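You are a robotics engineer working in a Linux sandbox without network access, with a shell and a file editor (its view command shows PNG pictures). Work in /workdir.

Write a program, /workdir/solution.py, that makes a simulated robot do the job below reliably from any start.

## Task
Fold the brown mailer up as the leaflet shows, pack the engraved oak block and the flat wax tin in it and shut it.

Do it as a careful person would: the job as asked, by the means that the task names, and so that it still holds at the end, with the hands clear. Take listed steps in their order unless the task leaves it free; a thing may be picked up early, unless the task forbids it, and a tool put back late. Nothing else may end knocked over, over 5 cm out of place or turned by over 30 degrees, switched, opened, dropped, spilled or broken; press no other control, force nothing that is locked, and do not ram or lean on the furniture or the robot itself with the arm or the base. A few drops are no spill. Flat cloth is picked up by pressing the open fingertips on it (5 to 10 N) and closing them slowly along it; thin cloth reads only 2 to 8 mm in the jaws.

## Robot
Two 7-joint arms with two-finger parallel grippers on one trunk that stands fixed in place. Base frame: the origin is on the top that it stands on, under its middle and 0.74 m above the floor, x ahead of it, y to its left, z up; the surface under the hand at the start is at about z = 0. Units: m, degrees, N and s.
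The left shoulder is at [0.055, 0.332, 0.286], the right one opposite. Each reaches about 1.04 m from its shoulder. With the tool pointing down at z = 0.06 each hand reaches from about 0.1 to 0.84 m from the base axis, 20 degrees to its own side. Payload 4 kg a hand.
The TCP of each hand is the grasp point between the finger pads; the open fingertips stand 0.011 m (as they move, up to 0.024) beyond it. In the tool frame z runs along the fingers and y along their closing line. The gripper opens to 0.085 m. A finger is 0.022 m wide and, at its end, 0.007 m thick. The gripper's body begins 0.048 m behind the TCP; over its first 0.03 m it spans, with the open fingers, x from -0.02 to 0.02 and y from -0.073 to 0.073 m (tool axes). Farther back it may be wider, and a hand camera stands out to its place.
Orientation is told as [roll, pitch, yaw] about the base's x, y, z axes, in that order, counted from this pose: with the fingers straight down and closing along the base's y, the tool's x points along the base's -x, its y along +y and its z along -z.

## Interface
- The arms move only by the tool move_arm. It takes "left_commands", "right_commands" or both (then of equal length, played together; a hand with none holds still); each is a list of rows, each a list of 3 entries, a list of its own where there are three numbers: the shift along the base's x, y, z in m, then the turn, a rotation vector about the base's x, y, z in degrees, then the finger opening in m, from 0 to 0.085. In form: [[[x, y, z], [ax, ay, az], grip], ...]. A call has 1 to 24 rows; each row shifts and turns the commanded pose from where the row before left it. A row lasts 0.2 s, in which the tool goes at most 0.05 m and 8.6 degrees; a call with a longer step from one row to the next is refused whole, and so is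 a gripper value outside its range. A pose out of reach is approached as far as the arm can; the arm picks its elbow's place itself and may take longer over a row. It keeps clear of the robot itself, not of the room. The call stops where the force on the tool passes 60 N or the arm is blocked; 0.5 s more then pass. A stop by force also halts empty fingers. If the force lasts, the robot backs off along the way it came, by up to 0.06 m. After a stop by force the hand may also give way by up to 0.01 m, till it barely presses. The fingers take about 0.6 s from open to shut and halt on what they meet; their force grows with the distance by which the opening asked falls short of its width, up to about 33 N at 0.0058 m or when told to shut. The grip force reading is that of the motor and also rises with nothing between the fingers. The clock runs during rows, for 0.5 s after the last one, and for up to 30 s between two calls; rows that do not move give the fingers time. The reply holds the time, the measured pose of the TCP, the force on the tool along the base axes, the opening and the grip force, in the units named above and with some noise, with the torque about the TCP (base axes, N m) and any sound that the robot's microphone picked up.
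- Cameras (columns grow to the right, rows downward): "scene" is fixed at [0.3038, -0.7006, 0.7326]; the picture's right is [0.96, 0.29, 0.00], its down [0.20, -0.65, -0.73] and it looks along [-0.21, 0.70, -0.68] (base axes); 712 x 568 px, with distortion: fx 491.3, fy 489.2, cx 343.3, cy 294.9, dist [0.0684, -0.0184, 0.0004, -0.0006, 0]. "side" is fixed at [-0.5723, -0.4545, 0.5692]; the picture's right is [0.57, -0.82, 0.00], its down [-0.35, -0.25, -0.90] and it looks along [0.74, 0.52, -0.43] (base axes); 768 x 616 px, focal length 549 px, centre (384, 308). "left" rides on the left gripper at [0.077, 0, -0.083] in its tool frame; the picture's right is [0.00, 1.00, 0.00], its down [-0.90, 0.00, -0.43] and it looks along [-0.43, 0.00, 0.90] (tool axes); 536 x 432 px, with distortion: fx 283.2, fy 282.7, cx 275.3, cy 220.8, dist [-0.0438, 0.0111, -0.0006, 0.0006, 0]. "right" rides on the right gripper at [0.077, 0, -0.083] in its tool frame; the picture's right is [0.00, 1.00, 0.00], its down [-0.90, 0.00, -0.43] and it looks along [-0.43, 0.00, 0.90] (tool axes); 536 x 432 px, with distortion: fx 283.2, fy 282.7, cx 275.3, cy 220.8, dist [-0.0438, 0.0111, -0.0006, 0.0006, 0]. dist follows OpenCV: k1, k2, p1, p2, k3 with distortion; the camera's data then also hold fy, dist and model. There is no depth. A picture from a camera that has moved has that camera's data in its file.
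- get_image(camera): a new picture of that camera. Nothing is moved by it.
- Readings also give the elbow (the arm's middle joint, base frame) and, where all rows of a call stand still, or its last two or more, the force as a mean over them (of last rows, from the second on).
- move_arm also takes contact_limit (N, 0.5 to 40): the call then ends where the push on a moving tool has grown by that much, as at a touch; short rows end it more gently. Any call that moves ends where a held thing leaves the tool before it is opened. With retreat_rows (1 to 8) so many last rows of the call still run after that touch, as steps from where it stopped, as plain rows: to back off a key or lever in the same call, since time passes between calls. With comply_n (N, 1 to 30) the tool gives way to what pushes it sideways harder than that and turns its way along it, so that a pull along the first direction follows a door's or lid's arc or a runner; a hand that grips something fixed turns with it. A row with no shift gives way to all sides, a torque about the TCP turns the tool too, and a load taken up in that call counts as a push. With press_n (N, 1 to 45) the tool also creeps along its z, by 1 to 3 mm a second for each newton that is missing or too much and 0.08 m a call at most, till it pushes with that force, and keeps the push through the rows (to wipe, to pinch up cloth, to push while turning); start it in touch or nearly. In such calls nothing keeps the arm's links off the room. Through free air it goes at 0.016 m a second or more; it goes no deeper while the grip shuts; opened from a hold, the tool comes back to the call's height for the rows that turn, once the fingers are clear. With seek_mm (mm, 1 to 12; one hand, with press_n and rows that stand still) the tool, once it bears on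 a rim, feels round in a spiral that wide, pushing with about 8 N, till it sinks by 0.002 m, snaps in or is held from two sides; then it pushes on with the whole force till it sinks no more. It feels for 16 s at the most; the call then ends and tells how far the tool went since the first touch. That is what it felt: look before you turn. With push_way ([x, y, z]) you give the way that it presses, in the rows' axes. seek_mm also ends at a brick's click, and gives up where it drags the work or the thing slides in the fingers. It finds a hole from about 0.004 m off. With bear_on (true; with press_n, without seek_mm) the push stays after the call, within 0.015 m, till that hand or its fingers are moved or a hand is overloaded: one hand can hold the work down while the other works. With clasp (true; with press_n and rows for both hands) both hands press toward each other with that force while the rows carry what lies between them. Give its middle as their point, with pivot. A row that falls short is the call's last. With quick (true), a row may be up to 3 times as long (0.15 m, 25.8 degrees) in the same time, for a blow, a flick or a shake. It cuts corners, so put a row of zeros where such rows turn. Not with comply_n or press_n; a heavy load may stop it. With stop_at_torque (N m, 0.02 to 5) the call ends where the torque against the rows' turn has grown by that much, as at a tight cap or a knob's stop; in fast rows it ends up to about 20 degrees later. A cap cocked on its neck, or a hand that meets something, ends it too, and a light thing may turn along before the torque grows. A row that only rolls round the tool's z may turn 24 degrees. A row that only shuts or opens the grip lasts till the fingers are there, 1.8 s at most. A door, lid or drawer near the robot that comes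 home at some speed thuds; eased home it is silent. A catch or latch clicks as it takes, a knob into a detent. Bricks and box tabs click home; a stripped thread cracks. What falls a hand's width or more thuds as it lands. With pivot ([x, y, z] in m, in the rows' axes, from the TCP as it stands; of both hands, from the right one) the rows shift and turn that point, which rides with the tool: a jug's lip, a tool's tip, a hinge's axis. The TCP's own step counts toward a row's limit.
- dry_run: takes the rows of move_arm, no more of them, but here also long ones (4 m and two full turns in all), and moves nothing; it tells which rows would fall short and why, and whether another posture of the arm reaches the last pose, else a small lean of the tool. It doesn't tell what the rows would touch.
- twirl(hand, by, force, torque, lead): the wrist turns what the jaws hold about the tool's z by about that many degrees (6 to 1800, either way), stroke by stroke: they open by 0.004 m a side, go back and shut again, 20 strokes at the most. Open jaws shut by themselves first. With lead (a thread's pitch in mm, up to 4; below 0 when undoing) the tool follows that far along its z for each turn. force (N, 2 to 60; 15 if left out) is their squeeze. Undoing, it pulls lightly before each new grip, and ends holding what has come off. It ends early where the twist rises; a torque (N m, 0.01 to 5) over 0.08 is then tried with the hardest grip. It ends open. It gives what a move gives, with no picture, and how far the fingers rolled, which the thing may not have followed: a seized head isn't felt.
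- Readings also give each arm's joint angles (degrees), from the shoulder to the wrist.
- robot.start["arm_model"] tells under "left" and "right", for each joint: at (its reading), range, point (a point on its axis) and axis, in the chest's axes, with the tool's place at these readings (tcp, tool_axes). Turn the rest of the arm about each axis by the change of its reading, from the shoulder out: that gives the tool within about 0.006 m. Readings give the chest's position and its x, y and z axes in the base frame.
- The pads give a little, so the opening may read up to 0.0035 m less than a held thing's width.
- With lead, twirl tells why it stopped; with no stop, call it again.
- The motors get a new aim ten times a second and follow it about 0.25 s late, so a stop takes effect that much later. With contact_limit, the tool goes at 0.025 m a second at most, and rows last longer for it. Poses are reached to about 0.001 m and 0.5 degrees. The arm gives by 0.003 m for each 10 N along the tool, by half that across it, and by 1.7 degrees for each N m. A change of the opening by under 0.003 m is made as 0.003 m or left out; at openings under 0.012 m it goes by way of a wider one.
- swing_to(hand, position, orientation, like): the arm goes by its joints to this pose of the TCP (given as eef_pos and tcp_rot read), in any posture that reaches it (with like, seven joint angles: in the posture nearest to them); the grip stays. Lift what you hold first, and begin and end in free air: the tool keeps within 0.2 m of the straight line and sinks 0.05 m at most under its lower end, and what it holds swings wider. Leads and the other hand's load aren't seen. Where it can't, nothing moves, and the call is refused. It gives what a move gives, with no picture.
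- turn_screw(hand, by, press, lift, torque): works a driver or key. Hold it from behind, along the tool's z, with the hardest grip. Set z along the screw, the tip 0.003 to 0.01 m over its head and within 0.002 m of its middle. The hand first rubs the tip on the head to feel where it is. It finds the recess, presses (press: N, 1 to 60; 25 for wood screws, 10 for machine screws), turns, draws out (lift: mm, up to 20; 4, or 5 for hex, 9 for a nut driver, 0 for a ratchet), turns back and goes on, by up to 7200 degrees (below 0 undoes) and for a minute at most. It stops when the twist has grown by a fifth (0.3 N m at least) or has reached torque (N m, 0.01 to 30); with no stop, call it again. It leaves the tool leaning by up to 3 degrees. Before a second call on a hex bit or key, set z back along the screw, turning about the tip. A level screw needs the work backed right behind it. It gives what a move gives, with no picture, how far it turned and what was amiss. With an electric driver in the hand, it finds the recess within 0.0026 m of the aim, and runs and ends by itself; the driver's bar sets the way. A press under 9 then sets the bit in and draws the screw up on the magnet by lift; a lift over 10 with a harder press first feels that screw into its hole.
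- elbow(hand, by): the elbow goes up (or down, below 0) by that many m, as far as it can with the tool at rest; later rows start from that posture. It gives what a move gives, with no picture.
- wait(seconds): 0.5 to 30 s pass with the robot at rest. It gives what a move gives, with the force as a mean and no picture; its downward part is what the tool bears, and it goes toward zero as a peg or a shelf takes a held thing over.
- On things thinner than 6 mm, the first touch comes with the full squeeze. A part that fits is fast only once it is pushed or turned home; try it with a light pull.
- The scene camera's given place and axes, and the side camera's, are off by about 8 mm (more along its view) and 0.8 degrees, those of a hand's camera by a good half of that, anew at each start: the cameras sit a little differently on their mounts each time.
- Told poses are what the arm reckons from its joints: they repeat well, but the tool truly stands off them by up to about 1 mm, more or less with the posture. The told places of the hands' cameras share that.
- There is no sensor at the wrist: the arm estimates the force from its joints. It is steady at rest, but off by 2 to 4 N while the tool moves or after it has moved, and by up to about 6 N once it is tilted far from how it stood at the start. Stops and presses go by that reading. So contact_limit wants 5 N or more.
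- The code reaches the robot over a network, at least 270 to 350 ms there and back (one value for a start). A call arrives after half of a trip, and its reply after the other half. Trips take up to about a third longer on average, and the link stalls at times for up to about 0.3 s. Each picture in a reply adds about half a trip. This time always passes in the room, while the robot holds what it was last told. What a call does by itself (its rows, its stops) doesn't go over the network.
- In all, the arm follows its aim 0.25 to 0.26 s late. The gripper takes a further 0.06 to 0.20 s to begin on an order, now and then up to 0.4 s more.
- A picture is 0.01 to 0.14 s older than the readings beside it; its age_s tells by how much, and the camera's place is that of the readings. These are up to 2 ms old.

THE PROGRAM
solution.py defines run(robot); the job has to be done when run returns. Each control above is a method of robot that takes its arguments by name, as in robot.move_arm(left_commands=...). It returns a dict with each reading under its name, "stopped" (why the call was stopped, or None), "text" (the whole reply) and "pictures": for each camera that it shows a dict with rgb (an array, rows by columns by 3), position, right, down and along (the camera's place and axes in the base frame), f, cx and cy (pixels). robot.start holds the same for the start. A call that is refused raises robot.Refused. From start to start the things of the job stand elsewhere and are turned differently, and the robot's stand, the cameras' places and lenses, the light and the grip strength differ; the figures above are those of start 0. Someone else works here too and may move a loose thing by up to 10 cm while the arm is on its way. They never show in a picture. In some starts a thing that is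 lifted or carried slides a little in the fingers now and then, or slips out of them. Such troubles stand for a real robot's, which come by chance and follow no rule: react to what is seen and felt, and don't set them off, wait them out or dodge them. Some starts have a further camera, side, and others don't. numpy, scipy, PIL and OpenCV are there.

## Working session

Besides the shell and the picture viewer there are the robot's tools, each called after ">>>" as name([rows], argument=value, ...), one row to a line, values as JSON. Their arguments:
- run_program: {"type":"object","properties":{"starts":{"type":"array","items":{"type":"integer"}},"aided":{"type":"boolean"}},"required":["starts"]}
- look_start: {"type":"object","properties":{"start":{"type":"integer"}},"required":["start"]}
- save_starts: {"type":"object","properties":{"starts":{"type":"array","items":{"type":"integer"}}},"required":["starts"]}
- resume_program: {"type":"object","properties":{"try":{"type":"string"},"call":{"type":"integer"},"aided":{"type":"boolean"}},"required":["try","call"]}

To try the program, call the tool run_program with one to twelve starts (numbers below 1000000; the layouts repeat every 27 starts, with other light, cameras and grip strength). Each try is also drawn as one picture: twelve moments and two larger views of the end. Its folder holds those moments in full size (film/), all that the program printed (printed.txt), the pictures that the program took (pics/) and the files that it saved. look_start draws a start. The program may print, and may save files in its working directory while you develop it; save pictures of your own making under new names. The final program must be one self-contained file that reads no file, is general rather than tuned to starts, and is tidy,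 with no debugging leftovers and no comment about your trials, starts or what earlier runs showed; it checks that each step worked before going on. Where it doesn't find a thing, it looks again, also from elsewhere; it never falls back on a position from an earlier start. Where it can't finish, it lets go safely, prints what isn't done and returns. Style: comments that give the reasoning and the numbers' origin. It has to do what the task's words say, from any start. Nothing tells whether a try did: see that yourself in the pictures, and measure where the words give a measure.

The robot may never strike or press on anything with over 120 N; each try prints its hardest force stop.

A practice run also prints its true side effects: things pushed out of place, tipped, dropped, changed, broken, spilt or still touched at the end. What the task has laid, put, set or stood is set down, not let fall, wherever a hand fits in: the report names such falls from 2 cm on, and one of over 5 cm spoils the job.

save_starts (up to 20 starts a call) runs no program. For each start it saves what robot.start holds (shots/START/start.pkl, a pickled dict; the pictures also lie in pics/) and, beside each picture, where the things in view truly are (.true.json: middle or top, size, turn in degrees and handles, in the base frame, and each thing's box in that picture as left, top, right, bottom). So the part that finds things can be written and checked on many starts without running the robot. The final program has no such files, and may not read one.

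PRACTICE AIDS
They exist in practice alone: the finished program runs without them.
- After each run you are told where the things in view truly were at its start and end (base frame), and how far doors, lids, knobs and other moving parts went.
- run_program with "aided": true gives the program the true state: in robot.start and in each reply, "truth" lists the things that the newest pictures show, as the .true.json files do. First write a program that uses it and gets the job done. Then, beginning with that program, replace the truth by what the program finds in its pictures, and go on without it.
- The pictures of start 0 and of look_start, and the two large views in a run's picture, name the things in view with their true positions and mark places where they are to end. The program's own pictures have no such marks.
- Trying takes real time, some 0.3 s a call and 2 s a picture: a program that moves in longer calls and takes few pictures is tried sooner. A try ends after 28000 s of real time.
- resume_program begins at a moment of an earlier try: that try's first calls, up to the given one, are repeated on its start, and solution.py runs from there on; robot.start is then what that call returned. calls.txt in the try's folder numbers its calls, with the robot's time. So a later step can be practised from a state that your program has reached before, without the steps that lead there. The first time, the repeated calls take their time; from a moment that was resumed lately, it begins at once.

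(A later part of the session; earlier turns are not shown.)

```bash
cd /workdir; sed -n 1,340p final/e_job.py
```

```text
# ---------------------------------------------------------------- the job

def placed(box, keys, side=1):
    """Keys in the mailer's frame, each a pose or (pose, opening), as keys for that side's hand."""
    return [(box @ key[0].on_side(side), key[1]) if isinstance(key, tuple) else box @ key.on_side(side)
            for key in keys]


def apart(one, other):
    """How far two places differ: mm, with a degree as the 2 mm it makes at the mailer's side."""
    return np.linalg.norm((one.p - other.p)[:2]) + 2 * abs(wrap(one.yaw - other.yaw))


class Job:
    def __init__(self, robot):
        self.arms = Arms(robot)
        self.eyes = Eyes(self.arms)
        self.box = None      # the mailer's place
        self.angles = {}     # its folds
        self.loose = []      # the raised panels that nothing holds at their angle
        self.items = {}      # where the block and the tin lie on the table; None for one that is lost
        self.table = None    # the plan's cells that are table, with nothing else on it
        self.holder = self.grip = None   # the hand that pinches the front wall, and its pose on the mailer

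    # ------------------------------------------------------------ looking

    def shape(self):
        return mailer_shape(self.box, self.angles)

    def rest(self, *hands, off=None):
        """Lifts hands to where they see the mailer and leave the other hand room over it, or over `off`."""
        work = off or self.box or Frame()
        for hand in hands or SIDE:
            side = SIDE[hand]
            watch = WATCH.shifted(0, np.clip(side * work.p[1] - 20, 0, 220), 0).on_side(side)
            if np.linalg.norm(self.arms.at[hand].p - watch.p) > 25:
                self.arms.travel(hand, watch, 85)

    def look(self, *hands, expect=None):
        """Measures the mailer anew. With `expect`, it is trouble if it is not where it was."""
        views = [self.eyes.view(hand) for hand in hands or SIDE]
        before = self.box
        self.box, self.angles = self.eyes.follow_mailer(views, self.box, self.angles, self.loose)
        if expect and apart(before, self.box) > expect:
            raise Trouble('the mailer has moved')
        return views

    def measure(self, views, options):
        """Takes, of several sets of angles, the one whose silhouette suits the pictures best."""
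        self.angles = min(({**self.angles, **option} for option in options),
                          key=lambda angles: misfit(views, mailer_shape(self.box, angles)))

    def approach(self, hand, hover, side=1):
        """Goes over the work and looks once more, since things may be moved while the arm travels."""
        self.arms.travel(hand, eased(hand, self.box @ hover.on_side(side)), 85)
        other = OTHER[hand]
        return self.look(hand, *[other] * int(self.arms.at[other].p[2] > 100), expect=20)

    def survey(self, lookouts):
        self.arms.play({hand: [(self.arms.at[hand].at_height(360), 85)] for hand in SIDE})
        views = []
        for lookout in lookouts:
            for hand, side in SIDE.items():
                self.arms.swing(hand, lookout.on_side(side))
            views += [self.eyes.view(hand) for hand in SIDE]
        return views

    def find_things(self):
        views = self.survey(LOOKOUTS)
        self.eyes.learn_table(views)
        self.box = self.eyes.find_blank(views) or self.eyes.find_blank(views + self.survey(MORE_LOOKOUTS))
        if not self.box:
            raise Trouble('the mailer is not in sight')
        self.items = {name: self.eyes.find_item(name, views, self.shape()) for name in ITEM_WIDTH}
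        things = self.shape() + [part for name in self.items for part in item_shape(name, self.place_of(name))]
        self.table = (shares(views)['bare'] > 0.5) | grown(footprint(things), 4)

    def place_of(self, name):
        """Where an item lies. One that is lost is looked for, from other places too."""
        views = []
        for lookouts in (LOOKOUTS, MORE_LOOKOUTS):
            if not self.items[name]:
                views += self.survey(lookouts)
                self.items[name] = self.eyes.find_item(name, views, self.shape())
        if not self.items[name]:
            raise Trouble(f'the {name} is not in sight')
        return self.items[name]

    # ------------------------------------------------------------ holding and moving the mailer

    def work(self, hand, keys, side=1, **options):
        return self.arms.move(hand, *placed(self.box, keys, side), **options)

    def both(self, keys, **options):
        return self.arms.play({hand: placed(self.box, keys, side) for hand, side in SIDE.items()}, **options)

    def hold_down(self, hand, press):
        """Shut fingers on the base; 11 mm past the touch the arm's give makes about 25 N."""
        self.approach(hand, press.shifted(0, 0, 130))
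        self.work(hand, [(press.shifted(0, 0, 130), 0), press.shifted(0, 0, 12)])
        if not self.arms.lower(hand, 20):
            raise Trouble('felt nothing to press on')
        self.bear_down(hand)

    def bear_down(self, hand):
        self.arms.move(hand, self.arms.at[hand].shifted(0, 0, -11), step=5)

    def pinch(self, hand, grip):
        """Takes the front wall. It leans out by up to 20 degrees, so the fingers start further out."""
        if self.holder == hand and np.allclose(self.grip.p, grip.p, atol=10):
            return
        self.let_go()
        self.rest(OTHER[hand])
        self.approach(hand, grip.shifted(-7, 0, 130))
        self.work(hand, [(grip.shifted(-8, 0, 0).at_height(95), 55)])
        if not self.work(hand, [grip.shifted(-5, 0, 0).at_height(40), grip], contact_limit=12):
            raise Trouble('the fingers met something on their way over the front wall')
        self.arms.grip(hand, 0)
        self.holder, self.grip = hand, grip
        self.angles['front'] = 90
        self.check_pinch()

    def check_pinch(self):
        if not 1.2 < self.arms.width(self.holder) < 2 * CARD:
            raise Trouble('the front wall is not between the fingers')

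    def carry(self, *places):
        self.arms.move(self.holder, *[place @ self.grip for place in places], step=15)
        self.box = places[-1]
        self.check_pinch()

    def let_go(self):
        if self.holder:
            hand, self.holder = self.holder, None
            self.arms.grip(hand, 40)
            self.work(hand, [self.grip.shifted(-4, 0, 0).at_height(110)])
            self.rest(hand)

    def bring(self, stand):
        """Takes the mailer to a stand by its front wall, with a new pinch where the wrist runs out."""
        for _ in range(4):
            if apart(self.box, stand) < 10:
                return
            self.let_go()
            way = clear_way(self.box, stand)
            hand, grip, reach = plan_pinch(way)
            if reach < 2:
                break
            self.pinch(hand, grip)
            self.carry(*way[1:reach])
            self.let_go()
            self.look()
        if apart(self.box, stand) > 10:
            raise Trouble('could not bring the mailer to where it can be worked on')

    def leave_at(self, stand):
        if self.holder:
            self.carry(stand)
            self.let_go()
        self.bring(stand)

    def hold_at(self, hand, grip, stand):
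        """Ends with that pinch at that stand."""
        if self.holder != hand and not feasible(hand, self.box @ grip, 55):
            self.bring(BOX_STAND.shifted(0, -20 - 20 * SIDE[hand], 0))
        self.pinch(hand, grip)
        self.carry(stand)

    def cramped(self):
        """Whether the blank's front wall lies flat and too near the trunk to be raised there."""
        if self.angles.get('front', 0) > 20 or abs(self.box.yaw) > 90:
            return False
        edge = beads(self.box((-112, -140, 15)), self.box((-112, 140, 15)), 16)
        return gap(edge, TRUNK) < 0 or not plan_front(self.box)

    def draw_blank(self):
        """Slides the flat blank from under the mast, a finger in each notch between ear and wing.

        Fingers that only press on the card slip on it as easily as it slips on the table."""
        way = straight_way(self.box, FRONT_STAND)

        def finger(hand, place, u, v, z):
            tip = eased(hand, place @ pose(u, v, z, 0, 0, 180 * (hand == 'right')).on_side(SIDE[hand]))
            return tip.shifted(0, 0, abs(tip.R[2, :2]) @ PAD)

        def fingers(*keys, step=15):
            self.arms.play({hand: [(finger(hand, *key), 0) for key in keys] for hand in SIDE}, step)

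        for hand in SIDE:
            self.arms.travel(hand, finger(hand, self.box, 146, 152, 130), 85)
        self.look(expect=20)
        fingers((self.box, 146, 152, 130), (self.box, 146, 152, 12), step=30)
        fingers((self.box, 146, 152, -1.2), (self.box, 138.3, 133, -1.2), step=6)
        fingers(*[(place, 138.3, 133, -1.2) for place in way[1:]], step=8)
        self.box = FRONT_STAND
        fingers((self.box, 143, 145, -1), (self.box, 143, 145, 100))
        self.rest()
        self.look()

    # ------------------------------------------------------------ the block and the tin

    def bench(self):
        """The cells that the blank and the fingers round it will pass over."""
        if self.loose == ['lid']:   # it is a box by now
            return grown(footprint(self.shape()), 70 / CELL)
        places = [side_stand(side, x, y) for side in (1, -1) for x, y in ((168, 38), (232, 66))]
        shapes = [mailer_shape(place, {'front': 76, 'back': 76}) for place in places]
        if 'back' not in self.angles:
            start = self.box
            if self.cramped():
                shapes += [mailer_shape(place, {}) for place in straight_way(start, FRONT_STAND)]
                start = FRONT_STAND
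            shapes += [mailer_shape(place, {'front': 76}) for place in clear_way(start, BACK_STAND)]
        return grown(footprint(sum(shapes, [])), 28 / CELL)

    def obstacles(self, name):
        """For each hand, what it has to keep off while it moves this item."""
        raised = edge_points([part for panel, part in zip(PANELS, self.shape())
                              if panel.endswith(('lid', 'tuck', 'wing'))])[::3]
        balls = [TRUNK, fence(self.table), np.c_[raised, np.zeros(len(raised))][raised[:, 2] > 30]]
        balls += [beads(place((-25 * (other == 'block'), 0, 0)), place((25 * (other == 'block'), 0, 0)), 28)
                  for other, place in self.items.items() if other != name and place]
        return {hand: np.vstack(balls + [self.arms.balls(OTHER[hand])]) for hand in SIDE}

    def park(self, name):
        """Sets an item down on bare table off the bench, if possible where it can be taken from straight above."""
        place = self.place_of(name)
        taken = self.bench() | footprint([part for other, at in self.items.items() if other != name and at
                                          for part in item_shape(other, at)])
        free = ndimage.binary_closing(self.table, iterations=2) & ~taken
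        room = cv2.distanceTransform(np.uint8(free), cv2.DIST_L2, 5) * CELL
        spots = PLAN_CORNER + 7 * CELL * np.argwhere(room[::7, ::7] > np.linalg.norm(ITEM_SLABS[name].corners[0]) + 12)

        def awkwardness(spot):
            upright = any(all(feasible(hand, pose(*spot, 3, 0, 0, camera), 85) for camera in (0, 90 * side))
                          for hand, side in SIDE.items())
            return np.linalg.norm(spot - place.p[:2]) + 2000 * (not upright)

        goals = [(spot, range(0, 360, 45)) for spot in sorted(spots[(spots[:, 0] > -60) & (spots[:, 0] < 290)],
                                                              key=awkwardness)]
        set_down = self.transfer(name, goals, (0, 10, -10, 20, -20, 30, -30, 40, -40), into=None)
        if not set_down:
            raise Trouble(f'found no place for the {name} that a hand can take it to')
        self.items[name] = set_down

    def transfer(self, name, goals, leans, into):
        """Picks an item up and sets it down at one of the goals. Returns its new place, or None if
        no hand can do that."""
        arms, place = self.arms, self.place_of(name)
        self.rest(off=place)
        plan = plan_transfer(name, place, goals, leans, self.obstacles(name), into)
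        if not plan:
            return None
        hand, grasp, keys, end = plan
        goal = end @ grasp.inverse() @ place
        arms.travel(hand, grasp.backed(ITEM_HOVER), 85)
        seen = self.items[name] = self.eyes.find_item(name, [self.eyes.view(hand)], self.shape())
        if seen:
            seen = flat(*seen.p[:2], place.yaw + (name == 'block') * wrap(2 * (seen.yaw - place.yaw)) / 2)
        if not seen or apart(seen, place) > 25:
            raise Trouble(f'the {name} is no longer where it was')
        grasp = seen @ place.inverse() @ grasp
        arms.move(hand, grasp.backed(45))
        if not arms.move(hand, grasp, contact_limit=10):
            raise Trouble(f'the fingers met something on their way down to the {name}')
        arms.grip(hand, 0)
        self.items[name] = None

        def check_grasp():
            if abs(arms.width(hand) - ITEM_WIDTH[name]) > 6:
                raise Trouble(f'the {name} is not in the fingers')

        def set_down(tip):
            arms.move(hand, tip.at_height(arms.at[hand].p[2]))
            arms.move(hand, tip.shifted(0, 0, -4), step=5, contact_limit=8)
            check_grasp()
            return arms.at[hand].p[2] < tip.p[2] + 12

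        def release():
            arms.grip(hand, ITEM_WIDTH[name] + 7)
            arms.move(hand, arms.at[hand].backed(ITEM_HOVER))

        check_grasp()
        arms.move(hand, *keys)
        check_grasp()
        if into:
            self.look(OTHER[hand])
            end = self.box @ into.inverse() @ end
        if (into and apart(self.box, into) > 30) or not set_down(end):
            arms.move(hand, *keys[::-1])
            set_down(grasp)
            release()
            self.items[name] = seen
            raise Trouble(f'the {name} did not go into its place')
        release()
        self.rest()
        return goal

    def clear_bench(self):
        for name in self.items:
            if (footprint(item_shape(name, self.place_of(name))) & self.bench()).any():
                self.park(name)

    def pack(self, name):
        self.leave_at(BOX_STAND)
        (u, v), cameras = BERTHS[name]
        for _ in range(2):
            goals = [(self.box((u, v, 0))[:2], [self.box.yaw + camera for camera in cameras])]
            if self.transfer(name, goals, (0, 6, -6), into=self.box):
                del self.items[name]
                return
            self.park(name)   # it lies where it can only be taken at a slant
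        raise Trouble(f'no hand can take the {name} into the mailer')

    # ------------------------------------------------------------ the folds

    def raise_front(self):
        self.clear_bench()
        self.rest()
        if self.cramped():
            self.draw_blank()
        plan = plan_front(self.box)
        if not plan:
            raise Trouble('the hands cannot get at the front wall')
        holder, press, lifter, keys = plan
        self.hold_down(holder, press)
        outside = keys[0].shifted(-15, 0, 0)
        self.approach(lifter, outside.shifted(0, 0, 130))
        self.work(lifter, [(outside.shifted(0, 0, 130), 0), outside.at_height(12)])
        self.work(lifter, [outside], step=5)
        self.work(lifter, keys, step=7)
        self.arms.wait(3)
        away = Frame(keys[-1].R, (-100, keys[-1].p[1], 54))
        self.work(lifter, [away, away.at_height(130)])
        self.rest(lifter)
        self.work(holder, [press.shifted(0, 0, 100)])
        self.rest()
        self.angles['front'], self.loose = 76, ['front']
        self.measure(self.look(), [{'front': angle} for angle in range(0, 100, 5)])
        if self.angles['front'] < 60:
```

```bash
cd /workdir; sed -n 341,700p final/e_job.py
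```

```text
            raise Trouble('the front wall did not stay up')

    def lift_lid(self):
        """Takes the tuck's edge up by friction, as at the front wall. That leaves the edge a little
        off the table, so that the finger can then go deeper and sweep it over."""
        outside = lid_edge(0, 258, 0)
        self.approach('left', outside.at_height(130))
        self.work('left', [(outside.at_height(130), 0), outside.at_height(10)])
        # Where the lid hangs over the table's edge it droops, and the finger has to go lower.
        if self.arms.lower('left', 24):
            self.bear_down('right')
        under = 2.5 - self.arms.at['left'].p[2]
        self.work('left', [lid_edge(0, 256, under), lid_edge(0, 244, under)], step=5)
        self.work('left', [lid_edge(angle, radius, under + 0.5 * (angle > 2)) for angle, radius in (
            (1, 244), (2, 244), (5, 244), (10, 243.3), (15, 242.3), (20, 240.7), (24, 239.3), (28, 238))], step=12)
        self.work('left', [lid_edge(*key) for key in ((20, 245, 3), (12, 252, 3), (6, 262, 3))], step=20)

    def sweep_lid(self):
        """Folds the lid over to about 115 degrees, from where it springs back to about 60."""
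        end = folded(self.angles)['tuck']((TUCK_HINGE + 62, 0, 0))
        keys = [key for key in LID_SWEEP if key.p[2] > end[2] - 40]
        self.work('left', [keys[0].shifted(max(0, end[0] + 25 - keys[0].p[0]), 0, 0)] + keys, step=22)
        self.arms.wait(1)
        self.work('left', LID_SWEEP[-2:-6:-1] + [pose(300, BACK_LINE, 150)], step=30)
        self.rest('left')
        self.measure([self.eyes.view('left')], [{'back': back, 'lid': lift - back}
                                                for back in range(0, 50, 8) for lift in range(0, 90, 6)])

    def raise_back(self):
        self.clear_bench()
        self.bring(BACK_STAND)
        press = pose(-25, BACK_LINE, CARD, -13, 0, 180)
        self.hold_down('right', press)

        def lift():
            return self.angles.get('back', 0) + self.angles.get('lid', 0)

        if lift() < 48:
            if lift() < 12:
                self.lift_lid()
            else:
                self.arms.travel('left', self.box @ pose(325, BACK_LINE, 240), 0)
            self.sweep_lid()
            self.loose = ['front', 'back', 'lid']
        if lift() < 42:
            raise Trouble('the lid did not come up')
        # The wall ends up near 150 degrees. Further than that, the flat side walls would lever the
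        # ears far backward.
        arc = back_arc(self.angles['back'], self.angles['lid'])
        self.arms.travel('left', self.box @ UNDER_LID[0], 0)
        self.work('left', UNDER_LID[1:], step=25)
        self.work('left', arc, step=10)
        self.arms.wait(2)
        self.work('left', arc[-2:-10:-1] + [pose(u, BACK_LINE, z, lean, 0, 0) for u, z, lean in (
            (120, 45, 33), (170, 45, 30), (235, 35, 20), (280, 45, 5), (285, 150, 0))], step=20)
        self.rest('left')
        self.work('right', [press.shifted(0, 0, 110)])
        self.rest()
        self.box = self.box @ flat(-5, 0)   # the push slides the blank
        self.angles.update({'back': 84, 'lid': -32, 'left back ear': -20, 'right back ear': -20})
        self.measure(self.look(), [{'back': back, 'lid': lift - back}
                                   for back in range(0, 100, 6) for lift in range(24, 80, 6)])
        if self.angles['back'] < 72:
            raise Trouble('the back wall did not stay up')

    def side_look(self, hand):
        """Looks at one side from over its middle. The holder's pose on the mailer follows from it."""
        views = self.approach(hand, pose(-12, 135, 185, 0, 0, 90), SIDE[hand])
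        self.grip = self.box.inverse() @ self.arms.at[self.holder]
        return views

    def hold_for(self, hand, x, y):
        """The other hand takes the front wall, well away from the side where this one is to work."""
        side = SIDE[hand]
        self.hold_at(OTHER[hand], pinch_at(-45, -90).on_side(side), side_stand(side, x, y))

    def fold_ears(self, hand):
        arms, side = self.arms, SIDE[hand]
        self.hold_for(hand, 205, 54)
        self.side_look(hand)
        arms.grip(hand, 0)
        arms.swing(hand, self.box @ FRONT_EAR[0].at_height(90).on_side(side))
        self.work(hand, FRONT_EAR, side, step=15)
        arms.wait(4)
        self.work(hand, FRONT_EAR[-2:3:-1] + [pose(-15, 135, 32, 0, 0, 30), pose(-10, 140, 100, 0, 0, 30)], side, step=20)
        for part, step in ((BACK_EAR[:4], 25), (BACK_EAR[4:], 15)):
            stands = [side_stand(side, *at) for at, _ in part]
            arms.play({hand: [eased(hand, stand @ key.on_side(side)) for stand, (_, key) in zip(stands, part)],
                       self.holder: [stand @ self.grip for stand in stands]}, step)
            self.box = stands[-1]
        arms.wait(4)
        self.work(hand, [BACK_EAR[-2][1], BACK_EAR[-3][1], pose(10, 140, 40, 10, 15, 60), pose(0, 150, 130, 10, 10, 60)],
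                  side, step=20)
        self.check_pinch()
        ears = (f'{hand} front ear', f'{hand} back ear')
        self.angles.update(dict.fromkeys(ears, 85))
        views = self.side_look(hand)
        for ear in ears:
            self.measure(views, [{ear: angle} for angle in (-20, 0, 30, 85)])
        if min(self.angles[ear] for ear in ears) < 85:
            raise Trouble('an ear did not stay in')

    def roll_wall(self, hand):
        arms, side = self.arms, SIDE[hand]
        self.hold_for(hand, 232, 66)
        self.side_look(hand)
        arms.clicks = 0
        # The holder tips the mailer up, so that the fingers get under the side panel.
        arms.grip(hand, 0)
        outside = pose(-8, 280, 12, 20, 32, -100)
        arms.swing(hand, self.box @ outside.at_height(110).on_side(side))
        self.work(hand, [outside], side)
        held = arms.at[self.holder]
        arms.move(self.holder, held.shifted(6, 0, 38), step=10)
        self.work(hand, [outside.shifted(0, -10, -3), outside.shifted(0, -37, -3)], side, step=10)
        arms.play({self.holder: [held], hand: placed(self.box, SIDE_WALL[:1], side)}, step=10)
        self.work(hand, SIDE_WALL[1:], side, step=13)
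        # The outer pad stays on the outer wall while the inner one draws the inner wall to it.
        for opening in (30, 24, 18, 0):
            self.work(hand, [(pose(-3, 106 - max(opening, 10) / 2, 9), opening)], side)
        arms.grip(hand, 40)
        self.work(hand, [pose(-3, 101, 90)], side)
        # A push on top, 4 mm past the touch, sends the two tabs into their slots.
        arms.grip(hand, 0)
        self.work(hand, [pose(-3, 98, 76)], side)
        self.work(hand, [pose(-3, 98, 66)], side, step=3)
        arms.wait(2)
        self.work(hand, [pose(-3, 98, 130)], side)
        if not arms.clicks:
            raise Trouble('its tabs did not click home')
        self.angles.update({f'{hand} outer': 90, f'{hand} top': 82, f'{hand} inner': 98, f'{hand} front ear': 90,
                            f'{hand} back ear': 90, 'front': 90, 'back': 88})
        self.loose = ['lid']

    def hold_by_the_right(self):
        """A shallow pinch, over what is packed, leaning out of the other hand's way."""
        self.hold_at('right', pinch_at(-55, 90, z=35, lean_v=-10), TUCK_STAND)

    def stand_lid(self, radius):
        """Pushes the lid 14 degrees past upright, from behind its far end; it springs back to upright."""
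        self.rest('left')
        self.look('left')
        now = vec(self.angles['back'], min(self.angles['lid'] - 6, -10))
        keys = [pose(*folded({'back': back, 'lid': lid})['lid']((LID_HINGE + radius, 60, 0)) + (11, 0, -22))
                for back, lid in np.linspace(now, (90, 16), 8)]
        self.arms.travel('left', self.box @ keys[0].shifted(8, 0, 0).at_height(280), 0)
        self.work('left', [keys[0].shifted(8, 0, 0)] + keys, step=15)
        self.arms.wait(1)
        clear = keys[-1].shifted(radius / 3, 0, 0)
        self.work('left', [clear, clear.shifted(10, 0, 60)], step=20)
        self.rest('left')
        self.angles.update(back=88, lid=0)
        self.measure(self.look('left'), [{'lid': angle} for angle in range(-50, 20, 3)])
        if self.angles['lid'] < -15:
            raise Trouble('the lid did not stay upright')

    def open_lid_upright(self):
        """The weight of a leaning lid pulls the back wall out, and then its ears stand too high."""
        self.hold_for('left', 212, -40)
        self.stand_lid(LID + 63)

    def crease_wings(self):
        """Both at once, so that their pulls cancel and the box needs no holder."""
        self.leave_at(BOX_STAND)
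        self.rest()
        self.look()
        lid = self.angles['lid']
        for hand, side in SIDE.items():
            self.arms.travel(hand, self.box @ wing_grip(lid, 0).backed(125).on_side(side), 70)
        if not self.both([wing_grip(lid, 0)], contact_limit=8):
            raise Trouble('the fingers met something on their way over the wings')
        self.both([(wing_grip(lid, 0), 0)])
        if not all(1.2 < self.arms.width(hand) < 2 * CARD for hand in SIDE):
            raise Trouble('a wing is not between the fingers')
        self.both([wing_grip(lid * (1 - wing / 105), wing) for wing in range(15, 106, 15)])
        self.arms.wait(3)
        self.both([wing_grip(0, wing) for wing in (90, 75, 62)])
        self.both([(wing_grip(0, 62), 30)])
        self.both([wing_grip(0, 62).backed(125)])
        self.rest()
        wings = ('left wing', 'right wing')
        self.angles.update({'lid': 0, **dict.fromkeys(wings, 60)})
        views = self.look()
        for wing in wings:
            self.measure(views, [{wing: angle} for angle in range(0, 90, 10)])
        if min(self.angles[wing] for wing in wings) < 40:
            raise Trouble('a wing did not keep its crease')

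    def crease_tuck(self):
        """The lid is drawn back as the tuck is rolled forward, so that the hand stays nearly upright."""
        self.hold_by_the_right()
        self.rest('left')
        self.look('left', expect=20)
        grip = tuck_grip(self.angles['lid'], 0)
        self.arms.travel('left', self.box @ grip.backed(75), 50)
        if not self.work('left', [grip], contact_limit=8):
            raise Trouble('the fingers met something on their way over the tuck')
        self.arms.grip('left', 0)
        if not 1.2 < self.arms.width('left') < 2 * CARD:
            raise Trouble('the tuck is not between the fingers')
        self.work('left', [tuck_grip(*key) for key in ((-20, 20), (-40, 40), (-58, 58), (-62, 75), (-62, 92), (-62, 108))],
                  step=15)
        self.arms.wait(3)
        self.work('left', [tuck_grip(-50, 86), tuck_grip(-36, 63)])
        self.arms.grip('left', 40)
        self.work('left', [tuck_grip(-36, 63).backed(55)])
        self.rest('left')
        self.angles.update(lid=-25, tuck=55)
        self.measure(self.look('left'), [{'tuck': angle} for angle in range(0, 90, 5)])
        if self.angles['tuck'] < 35:
            raise Trouble('the tuck did not keep its crease')

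    def stand_lid_again(self):
        self.hold_by_the_right()
        self.stand_lid(LID)
        self.leave_at(BOX_STAND)

    def lower_lid(self):
        """Each hand holds a wing square to the lid and brings it down inside the side wall. There
        the wings' friction keeps the lid about half shut, if it is let back slowly."""
        self.rest()
        self.look()
        start, opening = corner_hold(-3, 60, 8, 26, 84)
        for hand, side in SIDE.items():
            self.arms.travel(hand, self.box @ start.shifted(8, 55, 55).on_side(side), 85)
        self.look(expect=20)
        self.both([(start.shifted(*by), opening) for by in ((8, 55, 55), (4, 28, 10), (2, 4, 0))], step=15)
        self.both([corner_hold(*key) for key in (
            (0, 80, 8, 26, 84), (0, 99, 8, 26, 84), (10, 99, 8, 25, 84), (20, 99, 8, 24, 84), (30, 99, 10, 23, 85),
            (40, 99, 12, 22, 86), (50, 99, 14, 22, 87), (65, 97, 17, 22, 91))], step=8)
        self.arms.wait(3)
        self.both([corner_hold(65, 84, 17, 22, 91)], step=8)
        self.both([corner_hold(lid, 84, 15, 22, 91) for lid in range(58, 29, -7)], step=3)
        last = corner_hold(30, 84, 15, 22, 91)[0]
        self.both([last.shifted(15, 60, 15), last.shifted(15, 80, 60)], step=20)
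        self.rest()
        self.box = self.box @ flat(-9, 0)   # the push on the lid slides the box
        self.angles.update({'lid': 44, 'left wing': 88, 'right wing': 88})
        self.measure(self.look(), [{'lid': angle} for angle in range(-10, 70, 3)])
        if self.angles['lid'] < 33:
            raise Trouble('the wings did not stay inside the walls')

    def tuck_in(self):
        """One hand backs the box. The other bends the tuck under and leads it behind the front wall."""
        self.approach('left', pose(100, 20, 140, 12, 0, 0))
        self.work('left', [(pose(85, 20, 45, 15, 0, 0), 80), pose(69, 20, 40, 15, 0, 0)], step=15)
        keys = [nose_hold(*key) for key in (
            (45, 70, 48, 92, 4), (46, 80, 48, 92, 4), (47, 92, 48, 90, 4), (48, 105, 47, 84, 3), (49, 118, 46, 80),
            (58, 118, 40, 78), (64, 114, 34, 78), (70, 108, 26, 80), (75, 104, 17, 84))]
        self.arms.travel('right', self.box @ keys[0][0].shifted(0, 0, 50), keys[0][1])
        self.work('right', keys, step=10)
        last, opening = keys[-1]
        self.work('right', [(last.shifted(*(-8 * last.R[:, 1])), opening + 16)])
        self.work('right', [last.shifted(-12, 0, 30)], step=5)
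        over = pose(-30, 0, 150, -10, 0, 90)
        self.work('right', [over])
        self.arms.grip('right', 0)
        self.work('right', [over.at_height(69)], step=12)
        self.arms.wait(4)
        self.work('right', [over])
        self.work('left', [pose(95, 20, 150, 15, 0, 0)])
        self.rest()
        self.angles.update(lid=90, tuck=90)
        self.measure(self.look(), [{'lid': lid, 'tuck': tuck} for lid in range(90, 29, -5) for tuck in (90, 50)])
        if self.angles['lid'] < 85 or self.angles['tuck'] < 90:
            raise Trouble('the lid did not stay shut')

    # ------------------------------------------------------------ the whole

    def back_off(self):
        """Opens the fingers, draws them back the way they point, and lifts the hands clear."""
        self.holder = None
        for hand in SIDE:
            if self.arms.at[hand].p[2] < LANE - 40:
                if 1.2 < self.arms.width(hand) < 20:
                    self.arms.grip(hand, 35)
                self.arms.move(hand, self.arms.at[hand].backed(90), step=20)
        self.rest()

    def steps(self):
        return [('find the mailer, the block and the tin', self.find_things),
                ('raise the front wall', self.raise_front),
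                ('raise the back wall', self.raise_back),
                ('fold in the right ears', lambda: self.fold_ears('right')),
                ('fold in the left ears', lambda: self.fold_ears('left')),
                ('stand the lid upright', self.open_lid_upright),
                ('roll the left wall over', lambda: self.roll_wall('left')),
                ('roll the right wall over', lambda: self.roll_wall('right')),
                ('pack the block', lambda: self.pack('block')),
                ('pack the tin', lambda: self.pack('tin')),
                ('crease the wings', self.crease_wings),
                ('crease the tuck', self.crease_tuck),
                ('stand the lid upright again', self.stand_lid_again),
                ('lower the lid with its wings inside', self.lower_lid),
                ('tuck the lid in', self.tuck_in)]

    def attempt(self, what, step):
        """Tries a step up to four times, with a fresh look after each trouble."""
        for again in range(4):
            try:
                if again and self.box:
                    self.look()
                step()
                return True
            except Trouble as trouble:
                print(f'Trying to {what}: {trouble}.')
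            try:
                self.back_off()
            except Trouble as trouble:
                print(f'Backing off: {trouble}.')
        return False


def run(robot):
    job = Job(robot)
    steps = job.steps()
    for index, (what, step) in enumerate(steps):
        if not job.attempt(what, step):
            print('Not done: ' + '; '.join(what for what, _ in steps[index:]) + '.')
            return
    print('The mailer is folded, packed and shut.')
```

```bash
cd /workdir; cat final/dbg.py final/harness.py; cat sim.py; cat exp.py
```

```text
np.set_printoptions(suppress=True,precision=1,linewidth=200)
SHORT={'front wall':'front','back wall':'back','lid':'lid','tuck flap':'tuck'}
for a in SIDE:
    for k,v in(('front ear','front ear'),('back ear','back ear'),('outer wall','outer'),('wall top','top'),('inner wall','inner'),('lid wing','wing')): SHORT[a+' '+k]=a+' '+v
class Truth:
    def __init__(s,robot): s.robot=robot; s.ang={}; s.things={}; s.M=None
    def take(s,lst):
        th={x['name']:x for x in lst}; s.things.update(th); s.new={}
        for k,x in th.items():
            if 'now' in x and k[13:] in SHORT: s.new[SHORT[k[13:]]]=x['now']
        s.ang.update(s.new); m=th.get('brown mailer')
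        if m:
            yaw=m['yaw']+90; c=vec(*m['centre'])*1000
            A=[(0,0)];B=[c[:2]]
            for k,x in th.items():
                if 'pivot' in x and k[13:] in('left outer wall','right outer wall','back wall','front wall'):
                    A.append(PANELS[SHORT[k[13:]]][1]); B.append(vec(*x['pivot'][:2])*1000)
            A=np.array(A,float);B=np.array(B)
            s.M=flat(*(B-A@turn([0,0,yaw])[:2,:2].T).mean(0),yaw)
        return s.M
    def __call__(s,cam='scene'): return s.take(s.robot.get_image(camera=cam)['truth'])
def fm(M): return f'({M.p[0]:.1f},{M.p[1]:.1f},{M.yaw:.1f})'
def st(arms,M,h,tag=''):
    r=arms.reply; T=arms.measured(h)
    print(tag,h[0],r['t'],M.inverse()(T.p),'F',M.R.T@vec(*r[h+'_force']),'g',round(arms.width(h),1),'q',[round(x) for x in r[h+'_joint angles']],r['stopped'] or '')
import pickle, base64, zlib, time, traceback
class Counted:
    def __init__(s,robot): s.r=robot; s.n=0; s.start=robot.start; s.Refused=robot.Refused; s.truth=Truth(robot); s.t=robot.start['t']
    def __getattr__(s,k):
        def f(**kw):
            s.n+=1; r=getattr(s.r,k)(**kw); s.t=r.get('t',s.t)
            if r.get('truth') and k=='get_image': s.truth.take(r['truth'])
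            if r.get('stopped') or 'heard' in r.get('text','') or 'out of reach' in r.get('text',''):
                LOG(f'   call {s.n} {k}:',str(r.get('stopped'))[:110],[l for l in r['text'].split('\n') if l.startswith('heard')])
            if k in('move_arm','wait'):
                F={h:vec(*r[h+'_force']) for h in SIDE}
                if max(np.linalg.norm(x) for x in F.values())>32: LOG(f'   call {s.n} force',F)
            return r
        return f
def LOG(*a):
    with open('log.txt','a') as f: print(*a,file=f)
def fa(A,keys=None): return ' '.join(f"{''.join(w[0] for w in k.split()) if ' ' in k else k}={A[k]:.0f}" for k in (keys or A) if k in A and (keys or abs(A[k])>4))
KEEP=('box','angles','loose','items','table','holder','grip')
def dump(job):
    fr=lambda x:('F',x.R.tolist(),x.p.tolist()) if isinstance(x,Frame) else {k:fr(v) for k,v in x.items()} if isinstance(x,dict) else x
    return fr({'job':{k:getattr(job,k) for k in KEEP+tuple(k for k in vars(job) if k not in KEEP+('arms','eyes') and not callable(getattr(job,k)))},'mount':job.eyes.mount,'table':job.eyes.table,'at':job.arms.at,'opening':job.arms.opening})
def undump(job,d):
    fr=lambda x:Frame(np.array(x[1]),x[2]) if isinstance(x,tuple) and len(x)==3 and isinstance(x[0],str) else {k:fr(v) for k,v in x.items()} if isinstance(x,dict) else x
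    d=fr(d); vars(job).update(d['job']); job.eyes.mount=d['mount']; job.eyes.table=d['table']; job.arms.at=d['at']; job.arms.opening=d['opening']
def run(robot):
    rb=Counted(robot); job=Job(rb); T=rb.truth; first=0; cnt=[0]
    for (t,k),blob in RESUME.items():
        if abs(t-robot.start['t'])<0.02: undump(job,pickle.loads(zlib.decompress(base64.b64decode(blob)))); first=k
    view=job.eyes.view
    def view2(hand):
        v=view(hand); v.n=rb.n
        with open(f'view_{rb.n:03d}.pkl','wb') as f: pickle.dump(dict(hand=hand,balls=np.vstack([TRUNK]+[job.arms.balls(h) for h in SIDE]),state=dump(job)|{'job':{k:x for k,x in dump(job)['job'].items() if k!='table'}},pic={k:x for k,x in rb.last.items() if k!='rgb'},jpg=cv2.imencode('.png',np.uint8(rb.last['rgb']))[1],truth=(T.M and numbers_of(T.M),dict(T.ang),{k:x for k,x in T.things.items() if k.startswith(('engr','flat'))})),f)
        return v
    gi=rb.get_image
    def get_image(**kw): r=gi(**kw); rb.last=r['pictures'][kw['camera']]; return r
    rb.get_image=get_image; job.eyes.view=view2
    def report(tag):
        s=f' {tag} c{rb.n} t{rb.t:.0f} {fm(job.box)} {fa(job.angles,job.loose) if job.loose else ""}'
        if T.M: e=T.M.inverse()@job.box; s+=f' | err{fm(e)} true {fa(T.ang)}'
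        LOG(s)
    look=job.look
    def look2(*a,**k):
        t=time.process_time()
        try: return look(*a,**k)
        finally: report(f'look {"".join(h[0] for h in a)} {time.process_time()-t:.0f}s')
    job.look=look2; measure=job.measure
    def measure2(v,o):
        measure(v,o); LOG('  measured',fa(job.angles,list(o[0])),'| true',fa(T.ang,list(o[0])))
    job.measure=measure2; fi=job.eyes.find_item
    def fi2(name,v,m):
        r=fi(name,v,m); x=T.things.get({'block':'engraved oak block','tin':'flat wax tin'}[name])
        LOG('  item',name,f'c{rb.n}',r and fm(r),x and f"| true {vec(*x['centre'])*1000} {x['yaw']}"); return r
    job.eyes.find_item=fi2
    for nm in('draw_blank','pinch','park','carry','lift_lid'):
        def w(*a,f=getattr(job,nm),nm=nm):
            LOG(f' >{nm} c{rb.n}',*([a[0],a[1].p,round(a[1].yaw)] if nm=='pinch' else [fm(a[-1])] if nm=='carry' else a)); return f(*a)
        setattr(job,nm,w)
    global print
    bo=job.back_off
    def back_off():
        LOG('!! trouble at call',rb.n,traceback.format_exc(limit=0).strip() if False else ''); cnt[0]+=1
        if cnt[0]>MAXTROUBLE: raise SystemExit
        bo()
    job.back_off=back_off
    try:
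      for k,(what,step) in enumerate(job.steps()):
        if k<first: continue
        LOG(f'== {k} {what} call {rb.n} t {rb.t}')
        pickle.dump((rb.t,dump(job)),open(f'state_{k}.pkl','wb'))
        if k>=first+NSTEPS or k>LAST: break
        if not job.attempt(what,step): LOG('GAVE UP'); break
        if k==0: report('found')
      else: print('DONE')
    except SystemExit: pass
    except Exception: LOG(traceback.format_exc()); print(traceback.format_exc()[-600:])
    LOG('end call',rb.n,'t',rb.t)
"""offline: kinematic fake with perfect perception"""
import sys,time,pickle; sys.path.insert(0,'/workdir')
from lay import layout
for f in('a_geo','b_arms','c_eyes','d_plan','e_job','dbg'): exec(open(f'/workdir/final/{f}.py').read())
class Fake:
    class Refused(Exception): pass
    def __init__(s,n):
        s.start=dict(pickle.load(open(f'/workdir/shots/{n}/start.pkl','rb'))); s.start['text']=''; s.r=dict(s.start); s.job=None; s.bad={}; s.t=0; s.leaf=None; s.step=''
    def pose(s,h): return Frame(Rotation.from_euler('xyz',s.r[h+'_tcp_rot'],degrees=True).as_matrix()@DOWN,vec(*s.r[h+'_eef_pos'])*1000)
    def put(s,h,T):
        s.r[h+'_tcp_rot']=Rotation.from_matrix(T.R@DOWN).as_euler('xyz',degrees=True); s.r[h+'_eef_pos']=T.p/1000
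        tip=T.backed(-TIP); s.r[h+'_elbow']=arm_balls(h,tip)[-1,:3]/1000
        g=s.g.get(h,85); B=arm_balls(h,tip,g); o=OTHER[h]; span=np.linalg.norm(from_shoulder(h,tip))
        m={'near':span-250,'far':715-span,'trunk':gap(B,TRUNK),'other':gap(B,arm_balls(o,s.pose(o).backed(-TIP),s.g.get(o,85)))-5,'wall':505-(B[:,0]+B[:,3]).max()}
        for i,x in enumerate(vec(175,126,175,175,175,117,175)-abs(posture(h,tip))): m['j%d'%(i+1)]=x
        if s.leaf:
            q=s.leaf.inverse()(B[:,:3]); k=(abs(q[:,0])<210+B[:,3]*.7)&(q[:,2]<265+B[:,3])
            if k.any(): m['leaf']=((-96+.5*q[k,2]-q[k,1])*.894-B[k,3]).min()
        for k,x in m.items():
            key=(s.step,h[0],k)
            if x<0 and x<s.bad.get(key,(0,))[0]: s.bad[key]=(round(x),np.round(tip.p))
    g={}
    def done(s,txt=''): s.r['stopped']=txt or None; s.r['text']=''; return dict(s.r)
    def move_arm(s,contact_limit=None,**kw):
        n=len(next(iter(kw.values()))); s.t+=.2*n+.9
        for i in range(n):
            for k,rows in kw.items():
                h=k[:-9]; d,rv,g=rows[i]; assert np.linalg.norm(d)<=.05 and np.linalg.norm(rv)<=8.6,(d,rv)
                T=s.pose(h); s.g={**s.g,h:g*1000}; T=Frame(turn(rv)@T.R,T.p+vec(*d)*1000); s.put(h,T)
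                s.r[h+'_grip_width']=g or (s.w/1000)
                if contact_limit in(7,) and T.backed(-TIP).p[2]<2: return s.done(f'stopped in row {i+1}')
        return s.done()
    w=3
    def swing_to(s,hand,position,orientation,like):
        s.t+=2.6; s.put(hand,Frame(Rotation.from_euler('xyz',orientation,degrees=True).as_matrix()@DOWN,vec(*position)*1000)); return s.done()
    def wait(s,seconds): s.t+=seconds+.4; s.done(); s.r['text']='heard: click'; return dict(s.r)
def sim(n,verbose=False,jit=0):
    th=layout(n); M=Truth(None).take(list(th.values())); rb=Fake(n); job=Job(rb); rng=np.random.default_rng(jit)
    at=lambda x:flat(x['centre'][0]*1000,x['centre'][1]*1000,x['yaw'])
    if jit: M=flat(*(M.p[:2]+rng.uniform(-40,40,2)),M.yaw+rng.uniform(-10,10))
    if 'mailer leaflet' in th: rb.leaf=at(th['mailer leaflet'])
    log=[]; truth={'block':at(th['engraved oak block']),'tin':at(th['flat wax tin'])}
    def find():
        job.box=M; job.items=dict(truth)
        X,Y=np.meshgrid(*(PLAN_CORNER[i]+CELL*np.arange(PLAN_SIZE[i]) for i in(0,1)),indexing='ij')
        if abs(M.yaw)<90:
            job.table=(X>-60)&(X<480)&((Y<400)&(Y>-780) if M.p[1]<0 else (Y<720)&(Y>-440))
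            if rb.leaf: q=rb.leaf.inverse()(np.stack([X,Y,X*0],-1)); job.table&=~((abs(q[...,0])<210)&(q[...,1]>-96))
            else: job.table&=~((X>330)&(Y<-30))
        else: job.table=(X>-50)&(X<300+(Y+430)*.07)&((Y<500)&(Y>-700) if M.p[1]<0 else (Y<780)&(Y>-430))
        job.table&=(np.hypot(X,Y)>60)&(np.hypot(X-60,abs(Y)-330)>60); job.rest()
    job.find_things=find; job.eyes.view=lambda h:None; job.eyes.follow_mailer=lambda v,p,a,l:(p,a)
    job.eyes.find_item=lambda name,v,m:job.items[name] or truth[name]
    def measure(v,o):
        if len(o)==105: job.angles.update(back=24,lid=32)
    job.measure=measure
    tr=job.transfer
    def transfer(name,goals,leans,into):
        rb.w=ITEM_WIDTH[name]; t=time.time(); r=tr(name,goals,leans,into); rb.w=3; log.append(f"{name}>{'box' if into and r else r and np.round(r.p[:2])}"); return r
    job.transfer=transfer
    for nm in('draw_blank','pinch'):
        def w(*a,f=getattr(job,nm),nm=nm):
            if nm!='pinch' or job.holder!=a[0]: log.append('cage' if not a else f'p{a[0][0]}{a[1].p[1]:.0f}')
            return f(*a)
        setattr(job,nm,w)
    t=time.time()
    for what,step in job.steps():
        rb.step=what[:22]
        try: step()
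        except Trouble as e: log.append(f'!!{what}: {e}'); break
    print(n,fm(M),' '.join(log),round(rb.t),f'cpu{time.time()-t:.0f}',flush=True)
    return rb.bad
if __name__=='__main__':
    from multiprocessing import Pool
    S=list(map(int,sys.argv[1:])) or range(27); allb={}
    with Pool(2) as p:
        for n,b in zip(S,p.map(sim,S)):
            for k,v in b.items(): allb.setdefault(k,[]).append((v[0],n,v[1]))
    for k,v in allb.items(): v.sort(key=lambda x:x[0]); print(k,v[0],len(v))
"""exp.py file.py [run:viewcall]: builds solution.py from the parts + an experiment's run(); S = state saved at that view"""
import sys,pickle,zlib,base64,glob,ast
src='\n\n'.join(open(f'/workdir/final/{f}.py').read() for f in('a_geo','b_arms','c_eyes','d_plan','e_job','dbg'))+'\nRESUME={};LAST=NSTEPS=99;MAXTROUBLE=0\n'+open('/workdir/final/harness.py').read()
S={}
for a in sys.argv[2:]:
    r,k=a.split(':'); d=sorted(glob.glob(f'/workdir/runs/{r}*'))[0]; S[a]=pickle.load(open(f'{d}/state_{k}.pkl','rb'))
src+=f"\nS=pickle.loads(zlib.decompress(base64.b64decode({base64.b64encode(zlib.compress(pickle.dumps(S))).decode()!r})))\n"+'''
def begin(robot,key=None):
    rb=Counted(robot); job=Job(rb); at=dict(job.arms.at); op=dict(job.arms.opening)
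    if S: undump(job,(S[key] if key else min(S.values(),key=lambda s:abs(s[0]-robot.start['t'])))[1])
    job.arms.at=at; job.arms.opening={h:0 if w<3.5 else w for h,w in op.items()}
    return rb,job,job.arms
def tr(rb,tag='',cam='scene'):
    rb.get_image(camera=cam); print('TRUE',tag,rb.truth.M and fm(rb.truth.M),fa(rb.truth.new)); return rb.truth.M
def trace(rb,job,cams=('scene',),every=1,only=None):
    a=job.arms; play=a.play; n=[0]
    def play2(plan,step=35,**o):
        N=len(next(iter(plan.values()))); ok=True
        for i in range(0,N,every):
            ok=play({h:k[i:i+every] for h,k in plan.items()},step,**o); n[0]+=1; new={}
            rep=a.reply
            for c in cams: r=rb.get_image(camera=c); new.update(rb.truth.new); cv2.imwrite(f'k{n[0]:02d}_{c}.png',np.uint8(r['pictures'][c]['rgb'])[...,::-1])
            M=rb.truth.M or job.box
            LOG(n[0],f'c{rb.n}',*[f"{h[0]}{np.round(M.inverse()(a.measured(h).p)).astype(int)} F{np.round(M.R.T@vec(*rep[h+'_force'])).astype(int)} g{a.width(h):.0f}" for h in SIDE if a.at[h].p[2]<270],fm(M),fa(new,[k for k in sorted(new) if abs(new[k])>2 and (not only or any(x in k for x in only))] or ['-']))
            if not ok: break
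        return ok
    a.play=play2
'''+open(sys.argv[1]).read()
ast.parse(src); open('/workdir/solution.py','w').write(src)
```

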